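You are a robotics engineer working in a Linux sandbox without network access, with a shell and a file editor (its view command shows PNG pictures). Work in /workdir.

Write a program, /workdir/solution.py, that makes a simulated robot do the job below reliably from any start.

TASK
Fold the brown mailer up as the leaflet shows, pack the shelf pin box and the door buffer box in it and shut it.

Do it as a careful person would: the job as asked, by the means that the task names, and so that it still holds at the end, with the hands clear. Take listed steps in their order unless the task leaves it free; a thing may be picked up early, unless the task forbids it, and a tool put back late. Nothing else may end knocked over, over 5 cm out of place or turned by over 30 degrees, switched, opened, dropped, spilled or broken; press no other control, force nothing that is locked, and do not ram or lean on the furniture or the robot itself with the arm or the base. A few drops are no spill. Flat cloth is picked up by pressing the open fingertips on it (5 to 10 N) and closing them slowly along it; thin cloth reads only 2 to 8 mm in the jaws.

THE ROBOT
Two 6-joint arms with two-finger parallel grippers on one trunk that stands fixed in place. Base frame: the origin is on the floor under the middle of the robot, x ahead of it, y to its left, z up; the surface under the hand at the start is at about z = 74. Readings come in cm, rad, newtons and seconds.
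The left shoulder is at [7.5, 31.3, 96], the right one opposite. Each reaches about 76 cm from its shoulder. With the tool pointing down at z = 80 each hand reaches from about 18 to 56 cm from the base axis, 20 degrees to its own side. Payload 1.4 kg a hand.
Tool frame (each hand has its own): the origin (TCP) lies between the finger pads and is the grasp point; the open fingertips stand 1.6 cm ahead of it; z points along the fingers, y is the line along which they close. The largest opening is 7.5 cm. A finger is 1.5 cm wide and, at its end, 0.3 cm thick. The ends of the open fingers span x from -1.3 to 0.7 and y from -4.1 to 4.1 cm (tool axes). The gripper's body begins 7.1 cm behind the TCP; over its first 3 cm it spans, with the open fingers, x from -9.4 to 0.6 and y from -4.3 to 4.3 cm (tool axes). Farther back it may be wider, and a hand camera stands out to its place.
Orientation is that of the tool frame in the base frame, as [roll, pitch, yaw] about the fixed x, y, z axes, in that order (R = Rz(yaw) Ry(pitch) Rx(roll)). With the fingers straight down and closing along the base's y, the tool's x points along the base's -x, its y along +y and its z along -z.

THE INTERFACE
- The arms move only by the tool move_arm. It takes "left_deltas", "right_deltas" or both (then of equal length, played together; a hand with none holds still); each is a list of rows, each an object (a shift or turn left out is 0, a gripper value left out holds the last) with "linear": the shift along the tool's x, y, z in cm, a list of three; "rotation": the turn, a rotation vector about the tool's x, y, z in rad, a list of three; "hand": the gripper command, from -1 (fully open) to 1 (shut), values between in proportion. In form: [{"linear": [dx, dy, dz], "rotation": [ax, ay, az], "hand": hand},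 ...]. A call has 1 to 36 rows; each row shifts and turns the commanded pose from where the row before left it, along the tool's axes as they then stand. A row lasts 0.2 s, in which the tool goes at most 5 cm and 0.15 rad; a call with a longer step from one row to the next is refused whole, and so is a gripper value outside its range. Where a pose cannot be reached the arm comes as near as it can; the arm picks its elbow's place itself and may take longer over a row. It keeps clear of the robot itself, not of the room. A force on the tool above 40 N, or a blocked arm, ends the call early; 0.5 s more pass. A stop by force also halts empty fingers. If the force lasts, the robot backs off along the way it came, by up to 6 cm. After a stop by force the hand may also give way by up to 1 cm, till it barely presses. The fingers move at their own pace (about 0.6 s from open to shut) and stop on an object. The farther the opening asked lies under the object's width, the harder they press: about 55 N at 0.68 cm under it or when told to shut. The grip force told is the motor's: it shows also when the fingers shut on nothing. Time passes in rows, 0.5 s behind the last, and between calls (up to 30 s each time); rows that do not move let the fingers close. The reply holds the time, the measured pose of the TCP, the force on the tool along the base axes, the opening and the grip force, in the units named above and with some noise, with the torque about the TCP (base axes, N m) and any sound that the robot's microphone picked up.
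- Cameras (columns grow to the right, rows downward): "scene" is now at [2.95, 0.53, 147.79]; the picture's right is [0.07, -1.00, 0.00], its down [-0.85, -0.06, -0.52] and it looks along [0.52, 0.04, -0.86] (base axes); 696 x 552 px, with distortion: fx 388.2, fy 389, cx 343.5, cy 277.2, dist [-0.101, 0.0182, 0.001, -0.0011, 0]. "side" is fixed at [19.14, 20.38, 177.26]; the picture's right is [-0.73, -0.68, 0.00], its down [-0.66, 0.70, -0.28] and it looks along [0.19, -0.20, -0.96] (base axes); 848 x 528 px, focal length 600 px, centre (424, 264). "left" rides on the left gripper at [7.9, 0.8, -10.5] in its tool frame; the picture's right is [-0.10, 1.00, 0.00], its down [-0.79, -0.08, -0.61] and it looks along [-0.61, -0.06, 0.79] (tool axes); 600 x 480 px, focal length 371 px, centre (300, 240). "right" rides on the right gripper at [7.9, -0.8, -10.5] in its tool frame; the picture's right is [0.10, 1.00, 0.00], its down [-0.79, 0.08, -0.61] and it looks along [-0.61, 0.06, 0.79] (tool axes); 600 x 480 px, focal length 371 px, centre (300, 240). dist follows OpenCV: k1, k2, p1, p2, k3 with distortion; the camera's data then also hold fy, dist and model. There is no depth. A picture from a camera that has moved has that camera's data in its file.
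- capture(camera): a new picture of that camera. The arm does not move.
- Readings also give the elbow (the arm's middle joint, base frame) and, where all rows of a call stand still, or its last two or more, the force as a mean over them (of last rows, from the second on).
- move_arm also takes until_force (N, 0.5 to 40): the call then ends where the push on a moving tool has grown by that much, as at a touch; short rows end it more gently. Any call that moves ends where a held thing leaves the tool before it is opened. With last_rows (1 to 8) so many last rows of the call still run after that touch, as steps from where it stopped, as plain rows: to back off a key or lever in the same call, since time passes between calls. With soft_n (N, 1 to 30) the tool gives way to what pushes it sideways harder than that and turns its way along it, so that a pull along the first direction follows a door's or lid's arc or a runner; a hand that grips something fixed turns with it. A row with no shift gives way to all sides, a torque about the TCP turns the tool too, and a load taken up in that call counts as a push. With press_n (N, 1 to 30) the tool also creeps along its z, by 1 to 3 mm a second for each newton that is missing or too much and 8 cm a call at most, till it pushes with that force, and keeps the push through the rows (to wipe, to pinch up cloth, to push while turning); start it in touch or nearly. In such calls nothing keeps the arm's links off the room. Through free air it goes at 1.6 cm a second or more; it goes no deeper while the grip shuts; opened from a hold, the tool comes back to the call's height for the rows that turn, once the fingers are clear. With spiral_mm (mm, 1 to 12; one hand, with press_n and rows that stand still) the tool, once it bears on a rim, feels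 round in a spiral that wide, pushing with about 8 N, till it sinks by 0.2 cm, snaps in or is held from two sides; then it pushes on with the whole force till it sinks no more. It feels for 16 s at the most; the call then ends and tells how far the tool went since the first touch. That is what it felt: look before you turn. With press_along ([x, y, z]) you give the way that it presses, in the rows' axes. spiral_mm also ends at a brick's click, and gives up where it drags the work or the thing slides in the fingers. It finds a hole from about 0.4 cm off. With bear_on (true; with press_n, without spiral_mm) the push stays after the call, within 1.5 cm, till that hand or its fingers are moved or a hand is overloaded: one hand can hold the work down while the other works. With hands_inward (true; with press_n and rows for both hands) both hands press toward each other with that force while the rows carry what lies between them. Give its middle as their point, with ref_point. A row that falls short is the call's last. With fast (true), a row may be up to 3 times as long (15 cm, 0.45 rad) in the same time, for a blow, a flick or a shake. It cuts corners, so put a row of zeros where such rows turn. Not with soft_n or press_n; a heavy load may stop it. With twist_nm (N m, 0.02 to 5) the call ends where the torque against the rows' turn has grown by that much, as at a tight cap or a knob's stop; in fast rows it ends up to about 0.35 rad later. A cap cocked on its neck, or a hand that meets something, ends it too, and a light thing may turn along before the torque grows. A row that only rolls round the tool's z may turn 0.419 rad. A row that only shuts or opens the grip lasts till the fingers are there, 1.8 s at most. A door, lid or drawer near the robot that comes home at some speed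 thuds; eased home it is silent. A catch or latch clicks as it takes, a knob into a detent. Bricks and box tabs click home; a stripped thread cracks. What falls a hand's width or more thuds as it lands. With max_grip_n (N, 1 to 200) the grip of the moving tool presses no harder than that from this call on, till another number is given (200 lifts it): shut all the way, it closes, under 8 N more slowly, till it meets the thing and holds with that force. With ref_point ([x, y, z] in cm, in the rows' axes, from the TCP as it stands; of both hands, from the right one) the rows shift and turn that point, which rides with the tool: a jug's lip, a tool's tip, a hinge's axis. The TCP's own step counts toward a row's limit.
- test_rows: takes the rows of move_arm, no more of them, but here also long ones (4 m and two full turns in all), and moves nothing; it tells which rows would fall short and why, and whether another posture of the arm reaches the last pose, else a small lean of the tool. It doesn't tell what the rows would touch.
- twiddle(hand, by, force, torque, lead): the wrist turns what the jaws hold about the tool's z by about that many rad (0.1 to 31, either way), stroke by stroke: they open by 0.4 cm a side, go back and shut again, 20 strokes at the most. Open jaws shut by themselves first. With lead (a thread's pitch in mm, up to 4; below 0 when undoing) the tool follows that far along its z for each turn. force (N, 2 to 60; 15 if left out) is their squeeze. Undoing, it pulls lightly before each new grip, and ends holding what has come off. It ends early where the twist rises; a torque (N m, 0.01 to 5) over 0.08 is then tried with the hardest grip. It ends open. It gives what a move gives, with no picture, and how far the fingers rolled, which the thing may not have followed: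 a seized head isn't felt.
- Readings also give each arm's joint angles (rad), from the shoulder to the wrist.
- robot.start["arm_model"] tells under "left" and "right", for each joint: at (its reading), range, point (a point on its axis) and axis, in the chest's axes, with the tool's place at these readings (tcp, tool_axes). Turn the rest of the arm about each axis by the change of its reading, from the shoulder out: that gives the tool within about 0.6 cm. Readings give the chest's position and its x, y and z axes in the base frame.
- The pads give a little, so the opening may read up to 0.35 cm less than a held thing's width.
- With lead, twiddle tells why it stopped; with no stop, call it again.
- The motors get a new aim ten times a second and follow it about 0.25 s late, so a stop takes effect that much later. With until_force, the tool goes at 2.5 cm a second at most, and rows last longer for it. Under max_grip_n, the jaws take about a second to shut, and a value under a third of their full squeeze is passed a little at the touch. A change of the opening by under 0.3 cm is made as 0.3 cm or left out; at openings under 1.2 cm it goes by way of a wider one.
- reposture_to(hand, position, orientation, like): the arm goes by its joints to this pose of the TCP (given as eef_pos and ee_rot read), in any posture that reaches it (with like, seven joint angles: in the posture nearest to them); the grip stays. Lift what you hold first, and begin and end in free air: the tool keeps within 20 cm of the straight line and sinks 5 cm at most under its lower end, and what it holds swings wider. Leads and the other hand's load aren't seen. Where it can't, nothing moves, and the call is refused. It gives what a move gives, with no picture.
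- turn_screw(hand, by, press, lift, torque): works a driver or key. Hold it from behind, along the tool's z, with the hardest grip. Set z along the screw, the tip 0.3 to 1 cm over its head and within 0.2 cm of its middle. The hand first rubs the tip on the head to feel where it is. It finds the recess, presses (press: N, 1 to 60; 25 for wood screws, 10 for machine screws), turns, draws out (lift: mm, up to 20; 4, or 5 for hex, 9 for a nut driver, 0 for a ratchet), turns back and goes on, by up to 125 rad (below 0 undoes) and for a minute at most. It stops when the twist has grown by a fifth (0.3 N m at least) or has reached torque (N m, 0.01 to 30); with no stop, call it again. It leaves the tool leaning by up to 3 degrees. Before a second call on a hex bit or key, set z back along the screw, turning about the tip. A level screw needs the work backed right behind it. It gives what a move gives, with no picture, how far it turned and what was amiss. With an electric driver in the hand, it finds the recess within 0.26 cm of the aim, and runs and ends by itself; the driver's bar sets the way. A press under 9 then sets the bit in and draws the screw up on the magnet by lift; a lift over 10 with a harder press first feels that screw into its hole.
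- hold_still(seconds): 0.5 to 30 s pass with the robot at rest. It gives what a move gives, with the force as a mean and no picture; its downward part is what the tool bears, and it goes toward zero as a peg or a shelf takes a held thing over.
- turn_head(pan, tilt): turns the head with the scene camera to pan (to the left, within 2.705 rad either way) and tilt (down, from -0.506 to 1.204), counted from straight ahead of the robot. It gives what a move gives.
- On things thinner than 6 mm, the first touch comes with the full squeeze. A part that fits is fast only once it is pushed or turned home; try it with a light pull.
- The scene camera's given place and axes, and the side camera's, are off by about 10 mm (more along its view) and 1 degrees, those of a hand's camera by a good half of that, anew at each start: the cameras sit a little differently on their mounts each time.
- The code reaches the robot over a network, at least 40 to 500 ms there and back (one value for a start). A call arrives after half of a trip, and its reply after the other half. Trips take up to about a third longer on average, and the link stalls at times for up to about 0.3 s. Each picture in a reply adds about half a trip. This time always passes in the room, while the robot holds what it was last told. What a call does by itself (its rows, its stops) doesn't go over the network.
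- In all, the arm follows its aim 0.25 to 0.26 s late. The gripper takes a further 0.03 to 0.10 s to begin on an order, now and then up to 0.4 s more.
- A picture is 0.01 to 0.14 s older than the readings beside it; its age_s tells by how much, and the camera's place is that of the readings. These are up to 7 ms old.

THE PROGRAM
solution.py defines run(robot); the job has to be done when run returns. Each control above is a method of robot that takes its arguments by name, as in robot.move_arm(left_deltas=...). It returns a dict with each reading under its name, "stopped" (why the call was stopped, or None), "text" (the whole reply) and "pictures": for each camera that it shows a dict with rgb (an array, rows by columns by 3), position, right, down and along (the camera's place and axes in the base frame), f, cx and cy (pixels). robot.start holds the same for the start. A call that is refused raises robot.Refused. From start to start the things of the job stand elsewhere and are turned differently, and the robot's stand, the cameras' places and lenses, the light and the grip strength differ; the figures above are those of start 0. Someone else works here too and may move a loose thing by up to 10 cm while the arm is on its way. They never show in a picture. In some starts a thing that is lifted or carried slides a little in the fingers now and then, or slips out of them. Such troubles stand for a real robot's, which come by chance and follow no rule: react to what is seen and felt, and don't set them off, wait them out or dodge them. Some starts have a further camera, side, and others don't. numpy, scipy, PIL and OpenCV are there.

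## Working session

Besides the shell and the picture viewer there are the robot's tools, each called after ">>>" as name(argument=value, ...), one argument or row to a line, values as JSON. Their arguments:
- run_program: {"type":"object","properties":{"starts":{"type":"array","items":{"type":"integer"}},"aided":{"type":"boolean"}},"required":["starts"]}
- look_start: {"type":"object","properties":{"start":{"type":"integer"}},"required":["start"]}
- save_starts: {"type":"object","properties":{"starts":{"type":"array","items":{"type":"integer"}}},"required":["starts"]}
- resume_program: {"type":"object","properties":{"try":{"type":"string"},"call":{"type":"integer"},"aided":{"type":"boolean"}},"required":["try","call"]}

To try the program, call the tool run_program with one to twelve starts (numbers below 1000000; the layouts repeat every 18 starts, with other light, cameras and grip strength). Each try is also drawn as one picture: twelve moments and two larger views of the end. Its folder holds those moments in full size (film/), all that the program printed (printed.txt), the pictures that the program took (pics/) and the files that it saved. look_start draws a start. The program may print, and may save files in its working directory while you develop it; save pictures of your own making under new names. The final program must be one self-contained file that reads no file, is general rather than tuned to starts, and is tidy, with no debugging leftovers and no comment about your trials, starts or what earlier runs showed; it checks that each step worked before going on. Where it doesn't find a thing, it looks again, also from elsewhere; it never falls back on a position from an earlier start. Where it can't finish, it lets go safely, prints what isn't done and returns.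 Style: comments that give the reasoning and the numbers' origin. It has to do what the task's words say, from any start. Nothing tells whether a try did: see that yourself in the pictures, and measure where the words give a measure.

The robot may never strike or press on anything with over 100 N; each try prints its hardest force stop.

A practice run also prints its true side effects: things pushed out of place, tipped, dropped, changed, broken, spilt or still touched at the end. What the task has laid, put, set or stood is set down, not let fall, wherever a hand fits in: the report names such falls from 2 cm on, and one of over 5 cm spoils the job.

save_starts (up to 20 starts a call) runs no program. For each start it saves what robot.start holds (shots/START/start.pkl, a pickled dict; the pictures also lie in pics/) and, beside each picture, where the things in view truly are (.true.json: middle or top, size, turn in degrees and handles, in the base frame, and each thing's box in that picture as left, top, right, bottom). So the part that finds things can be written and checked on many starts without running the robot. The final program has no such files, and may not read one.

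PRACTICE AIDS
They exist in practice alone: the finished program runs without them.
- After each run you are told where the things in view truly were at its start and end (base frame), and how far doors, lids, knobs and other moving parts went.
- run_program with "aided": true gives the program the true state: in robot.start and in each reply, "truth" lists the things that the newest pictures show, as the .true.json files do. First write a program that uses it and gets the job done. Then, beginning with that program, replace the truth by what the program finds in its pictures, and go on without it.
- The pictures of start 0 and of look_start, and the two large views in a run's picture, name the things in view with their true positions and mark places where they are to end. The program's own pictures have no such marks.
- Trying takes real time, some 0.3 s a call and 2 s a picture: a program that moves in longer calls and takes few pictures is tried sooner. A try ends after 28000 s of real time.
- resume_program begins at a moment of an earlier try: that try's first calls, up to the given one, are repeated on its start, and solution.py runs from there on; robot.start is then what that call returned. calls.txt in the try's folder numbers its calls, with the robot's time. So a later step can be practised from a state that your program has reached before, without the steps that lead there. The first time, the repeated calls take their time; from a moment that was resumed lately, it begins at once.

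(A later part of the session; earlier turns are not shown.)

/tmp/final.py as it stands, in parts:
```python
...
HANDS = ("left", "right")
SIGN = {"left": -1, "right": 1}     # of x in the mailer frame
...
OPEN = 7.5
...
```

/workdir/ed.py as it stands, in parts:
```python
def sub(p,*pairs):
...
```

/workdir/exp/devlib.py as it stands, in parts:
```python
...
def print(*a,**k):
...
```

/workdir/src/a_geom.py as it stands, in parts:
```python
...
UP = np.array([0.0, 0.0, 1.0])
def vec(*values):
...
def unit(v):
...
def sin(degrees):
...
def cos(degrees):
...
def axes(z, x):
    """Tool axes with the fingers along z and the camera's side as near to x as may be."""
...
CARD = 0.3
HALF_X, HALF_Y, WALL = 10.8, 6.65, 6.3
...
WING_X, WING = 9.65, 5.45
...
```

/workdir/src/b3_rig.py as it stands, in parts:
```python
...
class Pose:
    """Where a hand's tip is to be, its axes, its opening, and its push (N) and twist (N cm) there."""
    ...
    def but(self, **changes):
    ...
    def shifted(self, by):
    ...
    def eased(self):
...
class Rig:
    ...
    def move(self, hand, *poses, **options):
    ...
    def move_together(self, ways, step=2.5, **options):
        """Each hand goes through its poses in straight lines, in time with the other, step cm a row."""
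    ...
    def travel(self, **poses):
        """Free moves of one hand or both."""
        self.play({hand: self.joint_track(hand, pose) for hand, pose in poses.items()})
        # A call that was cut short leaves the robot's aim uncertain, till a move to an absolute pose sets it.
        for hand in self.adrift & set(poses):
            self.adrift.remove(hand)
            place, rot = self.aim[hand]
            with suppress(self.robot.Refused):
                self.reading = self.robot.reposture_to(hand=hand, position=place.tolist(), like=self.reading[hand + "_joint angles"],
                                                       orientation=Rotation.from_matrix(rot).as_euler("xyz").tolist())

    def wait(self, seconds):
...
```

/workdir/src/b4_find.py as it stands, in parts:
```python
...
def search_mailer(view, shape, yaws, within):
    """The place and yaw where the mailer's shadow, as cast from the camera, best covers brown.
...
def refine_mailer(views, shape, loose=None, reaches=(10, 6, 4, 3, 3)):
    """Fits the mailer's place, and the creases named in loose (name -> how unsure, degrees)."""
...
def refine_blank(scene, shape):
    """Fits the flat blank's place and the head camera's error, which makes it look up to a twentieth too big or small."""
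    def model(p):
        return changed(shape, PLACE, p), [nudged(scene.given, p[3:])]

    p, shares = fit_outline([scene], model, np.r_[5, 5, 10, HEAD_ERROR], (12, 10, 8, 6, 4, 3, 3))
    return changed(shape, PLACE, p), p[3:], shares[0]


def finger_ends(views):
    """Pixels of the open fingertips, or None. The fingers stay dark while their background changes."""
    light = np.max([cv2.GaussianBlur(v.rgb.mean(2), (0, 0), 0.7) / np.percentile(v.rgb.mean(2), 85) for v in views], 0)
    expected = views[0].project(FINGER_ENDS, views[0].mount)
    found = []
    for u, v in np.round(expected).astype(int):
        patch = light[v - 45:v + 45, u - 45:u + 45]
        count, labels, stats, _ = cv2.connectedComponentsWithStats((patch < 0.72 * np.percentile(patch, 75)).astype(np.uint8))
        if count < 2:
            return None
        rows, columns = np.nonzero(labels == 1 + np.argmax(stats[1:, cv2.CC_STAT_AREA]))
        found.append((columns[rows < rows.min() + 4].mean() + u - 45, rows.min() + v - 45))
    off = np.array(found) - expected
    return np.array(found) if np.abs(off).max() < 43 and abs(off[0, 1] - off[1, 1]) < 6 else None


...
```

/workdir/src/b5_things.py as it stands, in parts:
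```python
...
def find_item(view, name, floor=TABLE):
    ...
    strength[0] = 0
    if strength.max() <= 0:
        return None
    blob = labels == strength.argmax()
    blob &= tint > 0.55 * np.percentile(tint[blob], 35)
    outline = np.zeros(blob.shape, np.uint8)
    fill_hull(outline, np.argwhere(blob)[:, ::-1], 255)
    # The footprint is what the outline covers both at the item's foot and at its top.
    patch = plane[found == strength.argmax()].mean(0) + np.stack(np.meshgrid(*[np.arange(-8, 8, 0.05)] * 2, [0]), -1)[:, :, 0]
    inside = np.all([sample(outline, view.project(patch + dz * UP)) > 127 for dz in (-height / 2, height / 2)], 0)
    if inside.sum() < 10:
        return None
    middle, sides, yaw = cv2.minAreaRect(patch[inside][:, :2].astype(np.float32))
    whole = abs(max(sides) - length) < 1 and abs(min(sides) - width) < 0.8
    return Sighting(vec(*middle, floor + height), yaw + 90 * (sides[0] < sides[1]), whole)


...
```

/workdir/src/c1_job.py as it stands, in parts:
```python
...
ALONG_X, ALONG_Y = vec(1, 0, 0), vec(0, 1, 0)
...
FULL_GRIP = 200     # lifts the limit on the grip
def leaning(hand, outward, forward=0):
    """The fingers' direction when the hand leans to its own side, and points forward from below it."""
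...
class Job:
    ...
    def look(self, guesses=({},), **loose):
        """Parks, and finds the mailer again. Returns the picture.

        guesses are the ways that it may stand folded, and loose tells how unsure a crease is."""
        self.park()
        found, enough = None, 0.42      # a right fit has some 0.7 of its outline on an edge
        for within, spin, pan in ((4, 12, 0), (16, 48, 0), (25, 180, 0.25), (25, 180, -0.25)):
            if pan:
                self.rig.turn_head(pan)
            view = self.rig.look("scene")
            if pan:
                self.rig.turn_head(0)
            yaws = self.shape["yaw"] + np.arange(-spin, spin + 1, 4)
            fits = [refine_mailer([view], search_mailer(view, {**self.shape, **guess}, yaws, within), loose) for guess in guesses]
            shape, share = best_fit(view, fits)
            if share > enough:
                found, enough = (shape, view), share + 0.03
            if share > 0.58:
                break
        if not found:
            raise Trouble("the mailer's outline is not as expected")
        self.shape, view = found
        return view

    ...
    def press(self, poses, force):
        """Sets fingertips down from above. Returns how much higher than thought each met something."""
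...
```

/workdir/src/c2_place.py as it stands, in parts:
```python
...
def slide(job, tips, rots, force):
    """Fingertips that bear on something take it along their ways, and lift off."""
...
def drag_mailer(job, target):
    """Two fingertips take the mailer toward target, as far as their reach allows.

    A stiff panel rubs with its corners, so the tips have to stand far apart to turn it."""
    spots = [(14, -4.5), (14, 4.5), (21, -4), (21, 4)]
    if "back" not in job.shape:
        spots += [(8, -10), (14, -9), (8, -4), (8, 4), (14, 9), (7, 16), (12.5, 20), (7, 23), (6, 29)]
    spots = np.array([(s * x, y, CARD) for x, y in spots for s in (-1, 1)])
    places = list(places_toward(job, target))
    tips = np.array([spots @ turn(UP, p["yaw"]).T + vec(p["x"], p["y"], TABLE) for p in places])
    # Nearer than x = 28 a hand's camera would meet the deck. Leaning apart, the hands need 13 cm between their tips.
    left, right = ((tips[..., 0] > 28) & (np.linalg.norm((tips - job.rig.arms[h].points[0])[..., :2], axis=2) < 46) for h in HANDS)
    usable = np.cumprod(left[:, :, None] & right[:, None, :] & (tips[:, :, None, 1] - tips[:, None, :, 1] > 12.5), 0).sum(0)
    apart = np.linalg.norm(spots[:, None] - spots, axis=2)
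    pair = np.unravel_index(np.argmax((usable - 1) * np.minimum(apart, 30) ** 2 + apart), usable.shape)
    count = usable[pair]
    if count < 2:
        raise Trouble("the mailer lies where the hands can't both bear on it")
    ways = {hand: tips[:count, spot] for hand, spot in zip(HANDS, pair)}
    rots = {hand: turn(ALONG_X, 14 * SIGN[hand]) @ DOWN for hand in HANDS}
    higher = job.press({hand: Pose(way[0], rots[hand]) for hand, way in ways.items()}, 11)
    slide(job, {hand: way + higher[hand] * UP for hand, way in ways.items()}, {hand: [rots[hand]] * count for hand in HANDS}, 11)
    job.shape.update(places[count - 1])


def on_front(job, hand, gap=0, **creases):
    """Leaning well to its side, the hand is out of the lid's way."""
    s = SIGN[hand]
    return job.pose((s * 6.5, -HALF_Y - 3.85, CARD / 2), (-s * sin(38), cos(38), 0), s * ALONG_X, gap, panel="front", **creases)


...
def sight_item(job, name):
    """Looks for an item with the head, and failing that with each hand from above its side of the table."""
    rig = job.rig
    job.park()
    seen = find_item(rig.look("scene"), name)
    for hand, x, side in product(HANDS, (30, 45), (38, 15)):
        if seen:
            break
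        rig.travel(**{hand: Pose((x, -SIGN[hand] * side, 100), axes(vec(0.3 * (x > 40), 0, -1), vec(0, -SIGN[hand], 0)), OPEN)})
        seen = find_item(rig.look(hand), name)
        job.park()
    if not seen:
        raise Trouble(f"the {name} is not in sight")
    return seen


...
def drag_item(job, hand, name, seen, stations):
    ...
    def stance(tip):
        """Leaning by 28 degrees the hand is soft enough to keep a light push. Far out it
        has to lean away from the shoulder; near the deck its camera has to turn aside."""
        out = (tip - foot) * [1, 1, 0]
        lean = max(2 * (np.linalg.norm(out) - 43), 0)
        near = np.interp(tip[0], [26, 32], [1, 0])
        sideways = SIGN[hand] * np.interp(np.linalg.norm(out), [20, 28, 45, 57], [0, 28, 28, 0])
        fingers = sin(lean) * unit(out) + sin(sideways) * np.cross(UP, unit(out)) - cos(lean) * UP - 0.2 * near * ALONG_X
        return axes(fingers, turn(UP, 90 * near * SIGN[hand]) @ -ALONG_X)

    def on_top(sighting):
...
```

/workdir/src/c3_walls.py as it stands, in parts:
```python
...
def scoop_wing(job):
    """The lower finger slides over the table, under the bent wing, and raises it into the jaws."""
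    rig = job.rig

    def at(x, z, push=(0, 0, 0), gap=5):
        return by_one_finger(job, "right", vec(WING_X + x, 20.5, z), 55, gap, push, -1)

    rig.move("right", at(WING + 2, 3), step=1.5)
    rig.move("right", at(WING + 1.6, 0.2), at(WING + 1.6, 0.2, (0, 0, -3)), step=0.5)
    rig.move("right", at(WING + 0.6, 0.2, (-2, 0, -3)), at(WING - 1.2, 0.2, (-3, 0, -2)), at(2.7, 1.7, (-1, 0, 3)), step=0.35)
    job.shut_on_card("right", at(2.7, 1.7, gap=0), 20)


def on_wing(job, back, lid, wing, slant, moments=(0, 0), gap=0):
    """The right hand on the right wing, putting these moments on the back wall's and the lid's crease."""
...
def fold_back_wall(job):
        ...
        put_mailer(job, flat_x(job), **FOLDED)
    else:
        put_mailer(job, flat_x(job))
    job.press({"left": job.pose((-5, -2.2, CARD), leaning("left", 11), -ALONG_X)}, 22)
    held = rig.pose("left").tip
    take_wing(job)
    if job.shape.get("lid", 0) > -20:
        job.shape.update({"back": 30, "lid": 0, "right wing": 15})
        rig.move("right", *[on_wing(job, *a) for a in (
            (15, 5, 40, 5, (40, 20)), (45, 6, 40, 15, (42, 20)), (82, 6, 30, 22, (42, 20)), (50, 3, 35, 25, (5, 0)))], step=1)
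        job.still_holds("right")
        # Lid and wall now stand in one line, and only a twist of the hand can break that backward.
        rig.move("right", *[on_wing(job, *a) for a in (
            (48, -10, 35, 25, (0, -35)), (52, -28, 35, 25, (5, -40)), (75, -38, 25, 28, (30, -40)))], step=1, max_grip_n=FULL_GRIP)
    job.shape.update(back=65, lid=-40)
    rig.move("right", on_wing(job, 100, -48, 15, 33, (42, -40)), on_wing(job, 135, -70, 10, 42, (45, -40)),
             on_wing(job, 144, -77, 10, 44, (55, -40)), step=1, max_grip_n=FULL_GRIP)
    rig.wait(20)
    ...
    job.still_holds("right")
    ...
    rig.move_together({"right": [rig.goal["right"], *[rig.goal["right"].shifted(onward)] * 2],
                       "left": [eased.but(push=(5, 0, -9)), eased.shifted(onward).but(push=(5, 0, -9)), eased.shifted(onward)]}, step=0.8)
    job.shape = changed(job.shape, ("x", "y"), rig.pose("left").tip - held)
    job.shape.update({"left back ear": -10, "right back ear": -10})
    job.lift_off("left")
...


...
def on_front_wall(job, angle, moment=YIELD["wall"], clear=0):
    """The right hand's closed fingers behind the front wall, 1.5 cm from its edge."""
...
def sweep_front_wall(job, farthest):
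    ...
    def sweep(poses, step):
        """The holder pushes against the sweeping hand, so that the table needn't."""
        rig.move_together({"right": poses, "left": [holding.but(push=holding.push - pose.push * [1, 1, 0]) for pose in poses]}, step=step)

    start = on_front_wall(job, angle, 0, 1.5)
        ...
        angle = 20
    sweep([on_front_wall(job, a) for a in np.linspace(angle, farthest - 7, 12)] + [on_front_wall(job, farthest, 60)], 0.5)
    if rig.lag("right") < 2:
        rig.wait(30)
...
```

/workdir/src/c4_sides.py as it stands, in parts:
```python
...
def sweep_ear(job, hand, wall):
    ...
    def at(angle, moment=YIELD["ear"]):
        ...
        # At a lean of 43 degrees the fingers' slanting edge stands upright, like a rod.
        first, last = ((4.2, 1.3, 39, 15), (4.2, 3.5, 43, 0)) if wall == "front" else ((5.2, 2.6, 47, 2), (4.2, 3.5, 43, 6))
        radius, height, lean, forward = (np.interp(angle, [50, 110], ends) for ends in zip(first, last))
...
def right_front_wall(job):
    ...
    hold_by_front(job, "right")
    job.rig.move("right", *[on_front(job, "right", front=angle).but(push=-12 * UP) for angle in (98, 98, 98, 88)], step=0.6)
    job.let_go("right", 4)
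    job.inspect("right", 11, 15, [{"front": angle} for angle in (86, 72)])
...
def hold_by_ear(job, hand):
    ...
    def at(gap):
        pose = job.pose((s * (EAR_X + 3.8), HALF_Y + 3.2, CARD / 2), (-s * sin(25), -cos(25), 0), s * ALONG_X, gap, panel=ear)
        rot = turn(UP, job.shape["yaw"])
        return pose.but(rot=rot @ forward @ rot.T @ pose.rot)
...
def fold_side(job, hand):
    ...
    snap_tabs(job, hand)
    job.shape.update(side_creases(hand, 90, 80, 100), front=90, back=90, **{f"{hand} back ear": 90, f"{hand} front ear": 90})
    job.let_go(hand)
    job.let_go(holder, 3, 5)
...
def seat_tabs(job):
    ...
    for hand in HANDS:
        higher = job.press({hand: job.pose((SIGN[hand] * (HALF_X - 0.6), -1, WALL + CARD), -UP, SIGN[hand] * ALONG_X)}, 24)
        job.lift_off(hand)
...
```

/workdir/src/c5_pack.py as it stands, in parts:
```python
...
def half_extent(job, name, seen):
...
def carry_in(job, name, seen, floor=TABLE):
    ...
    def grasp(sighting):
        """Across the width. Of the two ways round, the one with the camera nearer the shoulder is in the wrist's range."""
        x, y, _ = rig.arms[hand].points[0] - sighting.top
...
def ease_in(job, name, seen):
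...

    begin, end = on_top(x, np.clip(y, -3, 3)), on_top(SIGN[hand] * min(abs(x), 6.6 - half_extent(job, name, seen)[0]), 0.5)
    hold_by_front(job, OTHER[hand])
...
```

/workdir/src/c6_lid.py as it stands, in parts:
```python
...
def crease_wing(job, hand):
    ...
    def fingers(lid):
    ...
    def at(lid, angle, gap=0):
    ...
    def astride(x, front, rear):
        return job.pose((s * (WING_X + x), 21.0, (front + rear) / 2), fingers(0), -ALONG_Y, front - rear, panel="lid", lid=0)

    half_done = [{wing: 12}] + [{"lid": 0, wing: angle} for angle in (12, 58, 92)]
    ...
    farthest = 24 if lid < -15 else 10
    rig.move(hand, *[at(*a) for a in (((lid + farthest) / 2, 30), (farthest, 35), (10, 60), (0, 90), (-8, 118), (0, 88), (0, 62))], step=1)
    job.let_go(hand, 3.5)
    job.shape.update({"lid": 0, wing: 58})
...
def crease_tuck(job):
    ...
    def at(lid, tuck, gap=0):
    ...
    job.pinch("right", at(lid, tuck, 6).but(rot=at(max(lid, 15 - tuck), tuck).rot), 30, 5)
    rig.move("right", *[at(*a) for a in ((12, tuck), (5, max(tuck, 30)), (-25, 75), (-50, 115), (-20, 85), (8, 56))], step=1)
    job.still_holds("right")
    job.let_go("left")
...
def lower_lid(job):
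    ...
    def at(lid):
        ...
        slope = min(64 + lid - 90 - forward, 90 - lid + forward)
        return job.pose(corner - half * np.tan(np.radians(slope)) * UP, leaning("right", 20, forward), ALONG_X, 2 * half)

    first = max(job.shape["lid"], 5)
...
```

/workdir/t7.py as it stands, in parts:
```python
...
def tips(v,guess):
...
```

```bash
cd /workdir && cp -r src old/src94pre && cat src/*.py > /tmp/before.py && python3 - <<'X'
from ed import sub
sub('b3_rig.py',
'''                self.reading = self.robot.reposture_to(hand=hand, position=place.tolist(), like=self.reading[hand + "_joint angles"],
                                                       orientation=Rotation.from_matrix(rot).as_euler("xyz").tolist())''',
'''                self.reading = self.robot.reposture_to(
                    hand=hand, position=place.tolist(), like=self.reading[hand + "_joint angles"],
                    orientation=Rotation.from_matrix(rot).as_euler("xyz").tolist())''')
sub('b4_find.py',
'''    """Fits the flat blank's place and the head camera's error, which makes it look up to a twentieth too big or small."""''',
'''    """Fits the flat blank's place and the head camera's error, which changes its size as seen by up to a twentieth."""''',
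'''        count, labels, stats, _ = cv2.connectedComponentsWithStats((patch < 0.72 * np.percentile(patch, 75)).astype(np.uint8))''',
'''        count, labels, stats, _ = cv2.connectedComponentsWithStats(
            (patch < 0.72 * np.percentile(patch, 75)).astype(np.uint8))''')
sub('b5_things.py',
'''    patch = plane[found == strength.argmax()].mean(0) + np.stack(np.meshgrid(*[np.arange(-8, 8, 0.05)] * 2, [0]), -1)[:, :, 0]''',
'''    patch = (plane[found == strength.argmax()].mean(0)
             + np.stack(np.meshgrid(*[np.arange(-8, 8, 0.05)] * 2, [0]), -1)[:, :, 0])''')
sub('c1_job.py',
'''            fits = [refine_mailer([view], search_mailer(view, {**self.shape, **guess}, yaws, within), loose) for guess in guesses]''',
'''            fits = [refine_mailer([view], search_mailer(view, {**self.shape, **guess}, yaws, within), loose)
                    for guess in guesses]''')
sub('c2_place.py',
'''[..., :2], axis=2) < 46) for h in HANDS)''',
'''[..., :2], axis=2) < 46)
                   for h in HANDS)''',
'''    usable = np.cumprod(left[:, :, None] & right[:, None, :] & (tips[:, :, None, 1] - tips[:, None, :, 1] > 12.5), 0).sum(0)''',
'''    usable = np.cumprod(left[:, :, None] & right[:, None, :]
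                        & (tips[:, :, None, 1] - tips[:, None, :, 1] > 12.5), 0).sum(0)''',
'''    slide(job, {hand: way + higher[hand] * UP for hand, way in ways.items()}, {hand: [rots[hand]] * count for hand in HANDS}, 11)''',
'''    slide(job, {hand: way + higher[hand] * UP for hand, way in ways.items()},
          {hand: [rots[hand]] * count for hand in HANDS}, 11)''',
'''s * ALONG_X, gap, panel="front", **creases)''',
'''s * ALONG_X, gap,
                    panel="front", **creases)''',
'''        rig.travel(**{hand: Pose((x, -SIGN[hand] * side, 100), axes(vec(0.3 * (x > 40), 0, -1), vec(0, -SIGN[hand], 0)), OPEN)})''',
'''        rig.travel(**{hand: Pose((x, -SIGN[hand] * side, 100),
                                 axes(vec(0.3 * (x > 40), 0, -1), vec(0, -SIGN[hand], 0)), OPEN)})''',
'''        fingers = sin(lean) * unit(out) + sin(sideways) * np.cross(UP, unit(out)) - cos(lean) * UP - 0.2 * near * ALONG_X''',
'''        fingers = (sin(lean) * unit(out) + sin(sideways) * np.cross(UP, unit(out)) - cos(lean) * UP
                   - 0.2 * near * ALONG_X)''')
sub('c3_walls.py',
'''at(WING - 1.2, 0.2, (-3, 0, -2)), at(2.7, 1.7, (-1, 0, 3)), step=0.35)''',
'''at(WING - 1.2, 0.2, (-3, 0, -2)),
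             at(2.7, 1.7, (-1, 0, 3)), step=0.35)''',
'''        rig.move("right", *[on_wing(job, *a) for a in (
            (15, 5, 40, 5, (40, 20)), (45, 6, 40, 15, (42, 20)), (82, 6, 30, 22, (42, 20)), (50, 3, 35, 25, (5, 0)))], step=1)''',
'''        rig.move("right", *[on_wing(job, *a) for a in ((15, 5, 40, 5, (40, 20)), (45, 6, 40, 15, (42, 20)),
                                                       (82, 6, 30, 22, (42, 20)), (50, 3, 35, 25, (5, 0)))], step=1)''',
'''        rig.move("right", *[on_wing(job, *a) for a in (
            (48, -10, 35, 25, (0, -35)), (52, -28, 35, 25, (5, -40)), (75, -38, 25, 28, (30, -40)))], step=1, max_grip_n=FULL_GRIP)''',
'''        rig.move("right", *[on_wing(job, *a) for a in ((48, -10, 35, 25, (0, -35)), (52, -28, 35, 25, (5, -40)),
                                                       (75, -38, 25, 28, (30, -40)))], step=1, max_grip_n=FULL_GRIP)''',
'''eased.shifted(onward).but(push=(5, 0, -9)), eased.shifted(onward)]}, step=0.8)''',
'''eased.shifted(onward).but(push=(5, 0, -9)),
                                eased.shifted(onward)]}, step=0.8)''',
'''        rig.move_together({"right": poses, "left": [holding.but(push=holding.push - pose.push * [1, 1, 0]) for pose in poses]}, step=step)''',
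'''        rig.move_together({"right": poses, "left": [holding.but(push=holding.push - pose.push * [1, 1, 0])
                                                    for pose in poses]}, step=step)''',
'''    sweep([on_front_wall(job, a) for a in np.linspace(angle, farthest - 7, 12)] + [on_front_wall(job, farthest, 60)], 0.5)''',
'''    sweep([on_front_wall(job, a) for a in np.linspace(angle, farthest - 7, 12)]
          + [on_front_wall(job, farthest, 60)], 0.5)''')
sub('c4_sides.py',
'''        first, last = ((4.2, 1.3, 39, 15), (4.2, 3.5, 43, 0)) if wall == "front" else ((5.2, 2.6, 47, 2), (4.2, 3.5, 43, 6))''',
'''        first, last = (((4.2, 1.3, 39, 15), (4.2, 3.5, 43, 0)) if wall == "front" else
                       ((5.2, 2.6, 47, 2), (4.2, 3.5, 43, 6)))''',
'''.but(push=-12 * UP) for angle in (98, 98, 98, 88)], step=0.6)''',
'''.but(push=-12 * UP) for angle in (98, 98, 98, 88)],
                 step=0.6)''',
'''(-s * sin(25), -cos(25), 0), s * ALONG_X, gap, panel=ear)''',
'''(-s * sin(25), -cos(25), 0), s * ALONG_X, gap,
                        panel=ear)''',
'''front=90, back=90, **{f"{hand} back ear": 90''',
'''front=90, back=90,
                     **{f"{hand} back ear": 90''',
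'''        higher = job.press({hand: job.pose((SIGN[hand] * (HALF_X - 0.6), -1, WALL + CARD), -UP, SIGN[hand] * ALONG_X)}, 24)''',
'''        higher = job.press(
            {hand: job.pose((SIGN[hand] * (HALF_X - 0.6), -1, WALL + CARD), -UP, SIGN[hand] * ALONG_X)}, 24)''')
sub('c5_pack.py',
'''"""Across the width. Of the two ways round, the one with the camera nearer the shoulder is in the wrist's range."""''',
'''"""Across the width. Of the two ways round, that with the camera nearer the shoulder is in the wrist's range."""''',
'''    begin, end = on_top(x, np.clip(y, -3, 3)), on_top(SIGN[hand] * min(abs(x), 6.6 - half_extent(job, name, seen)[0]), 0.5)''',
'''    begin = on_top(x, np.clip(y, -3, 3))
    end = on_top(SIGN[hand] * min(abs(x), 6.6 - half_extent(job, name, seen)[0]), 0.5)''')
sub('c6_lid.py',
'''fingers(0), -ALONG_Y, front - rear, panel="lid", lid=0)''',
'''fingers(0), -ALONG_Y, front - rear,
                        panel="lid", lid=0)''',
'''(10, 60), (0, 90), (-8, 118), (0, 88), (0, 62))], step=1)''',
'''(10, 60), (0, 90), (-8, 118),
                                      (0, 88), (0, 62))], step=1)''',
'''(-25, 75), (-50, 115), (-20, 85), (8, 56))], step=1)''',
'''(-25, 75), (-50, 115), (-20, 85), (8, 56))],
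             step=1)''',
'''        return job.pose(corner - half * np.tan(np.radians(slope)) * UP, leaning("right", 20, forward), ALONG_X, 2 * half)''',
'''        return job.pose(corner - half * np.tan(np.radians(slope)) * UP, leaning("right", 20, forward),
                        ALONG_X, 2 * half)''')
X
cat src/*.py > /tmp/after.py; awk 'length>120 {print FILENAME": "FNR": "length}' src/*.py
python3 - <<'X'
import ast,difflib
a,b=[ast.unparse(ast.parse(open(f).read())).splitlines() for f in ('/tmp/before.py','/tmp/after.py')]
for l in difflib.unified_diff(a,b,n=0,lineterm=''): print(l[:200])
X
./mk.sh exp/all.py; cat exp/all.py; wc -l exp/devlib.py
```

```text
--- 
+++ 
@@ -556 +556 @@
-    """Fits the flat blank's place and the head camera's error, which makes it look up to a twentieth too big or small."""
+    """Fits the flat blank's place and the head camera's error, which changes its size as seen by up to a twentieth."""
@@ -1360 +1360 @@
-        """Across the width. Of the two ways round, the one with the camera nearer the shoulder is in the wrist's range."""
+        """Across the width. Of the two ways round, that with the camera nearer the shoulder is in the wrist's range."""
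@@ -1391 +1391,2 @@
-    begin, end = (on_top(x, np.clip(y, -3, 3)), on_top(SIGN[hand] * min(abs(x), 6.6 - half_extent(job, name, seen)[0]), 0.5))
+    begin = on_top(x, np.clip(y, -3, 3))
+    end = on_top(SIGN[hand] * min(abs(x), 6.6 - half_extent(job, name, seen)[0]), 0.5)
def run(robot): steps(resume(robot))
98 exp/devlib.py
```

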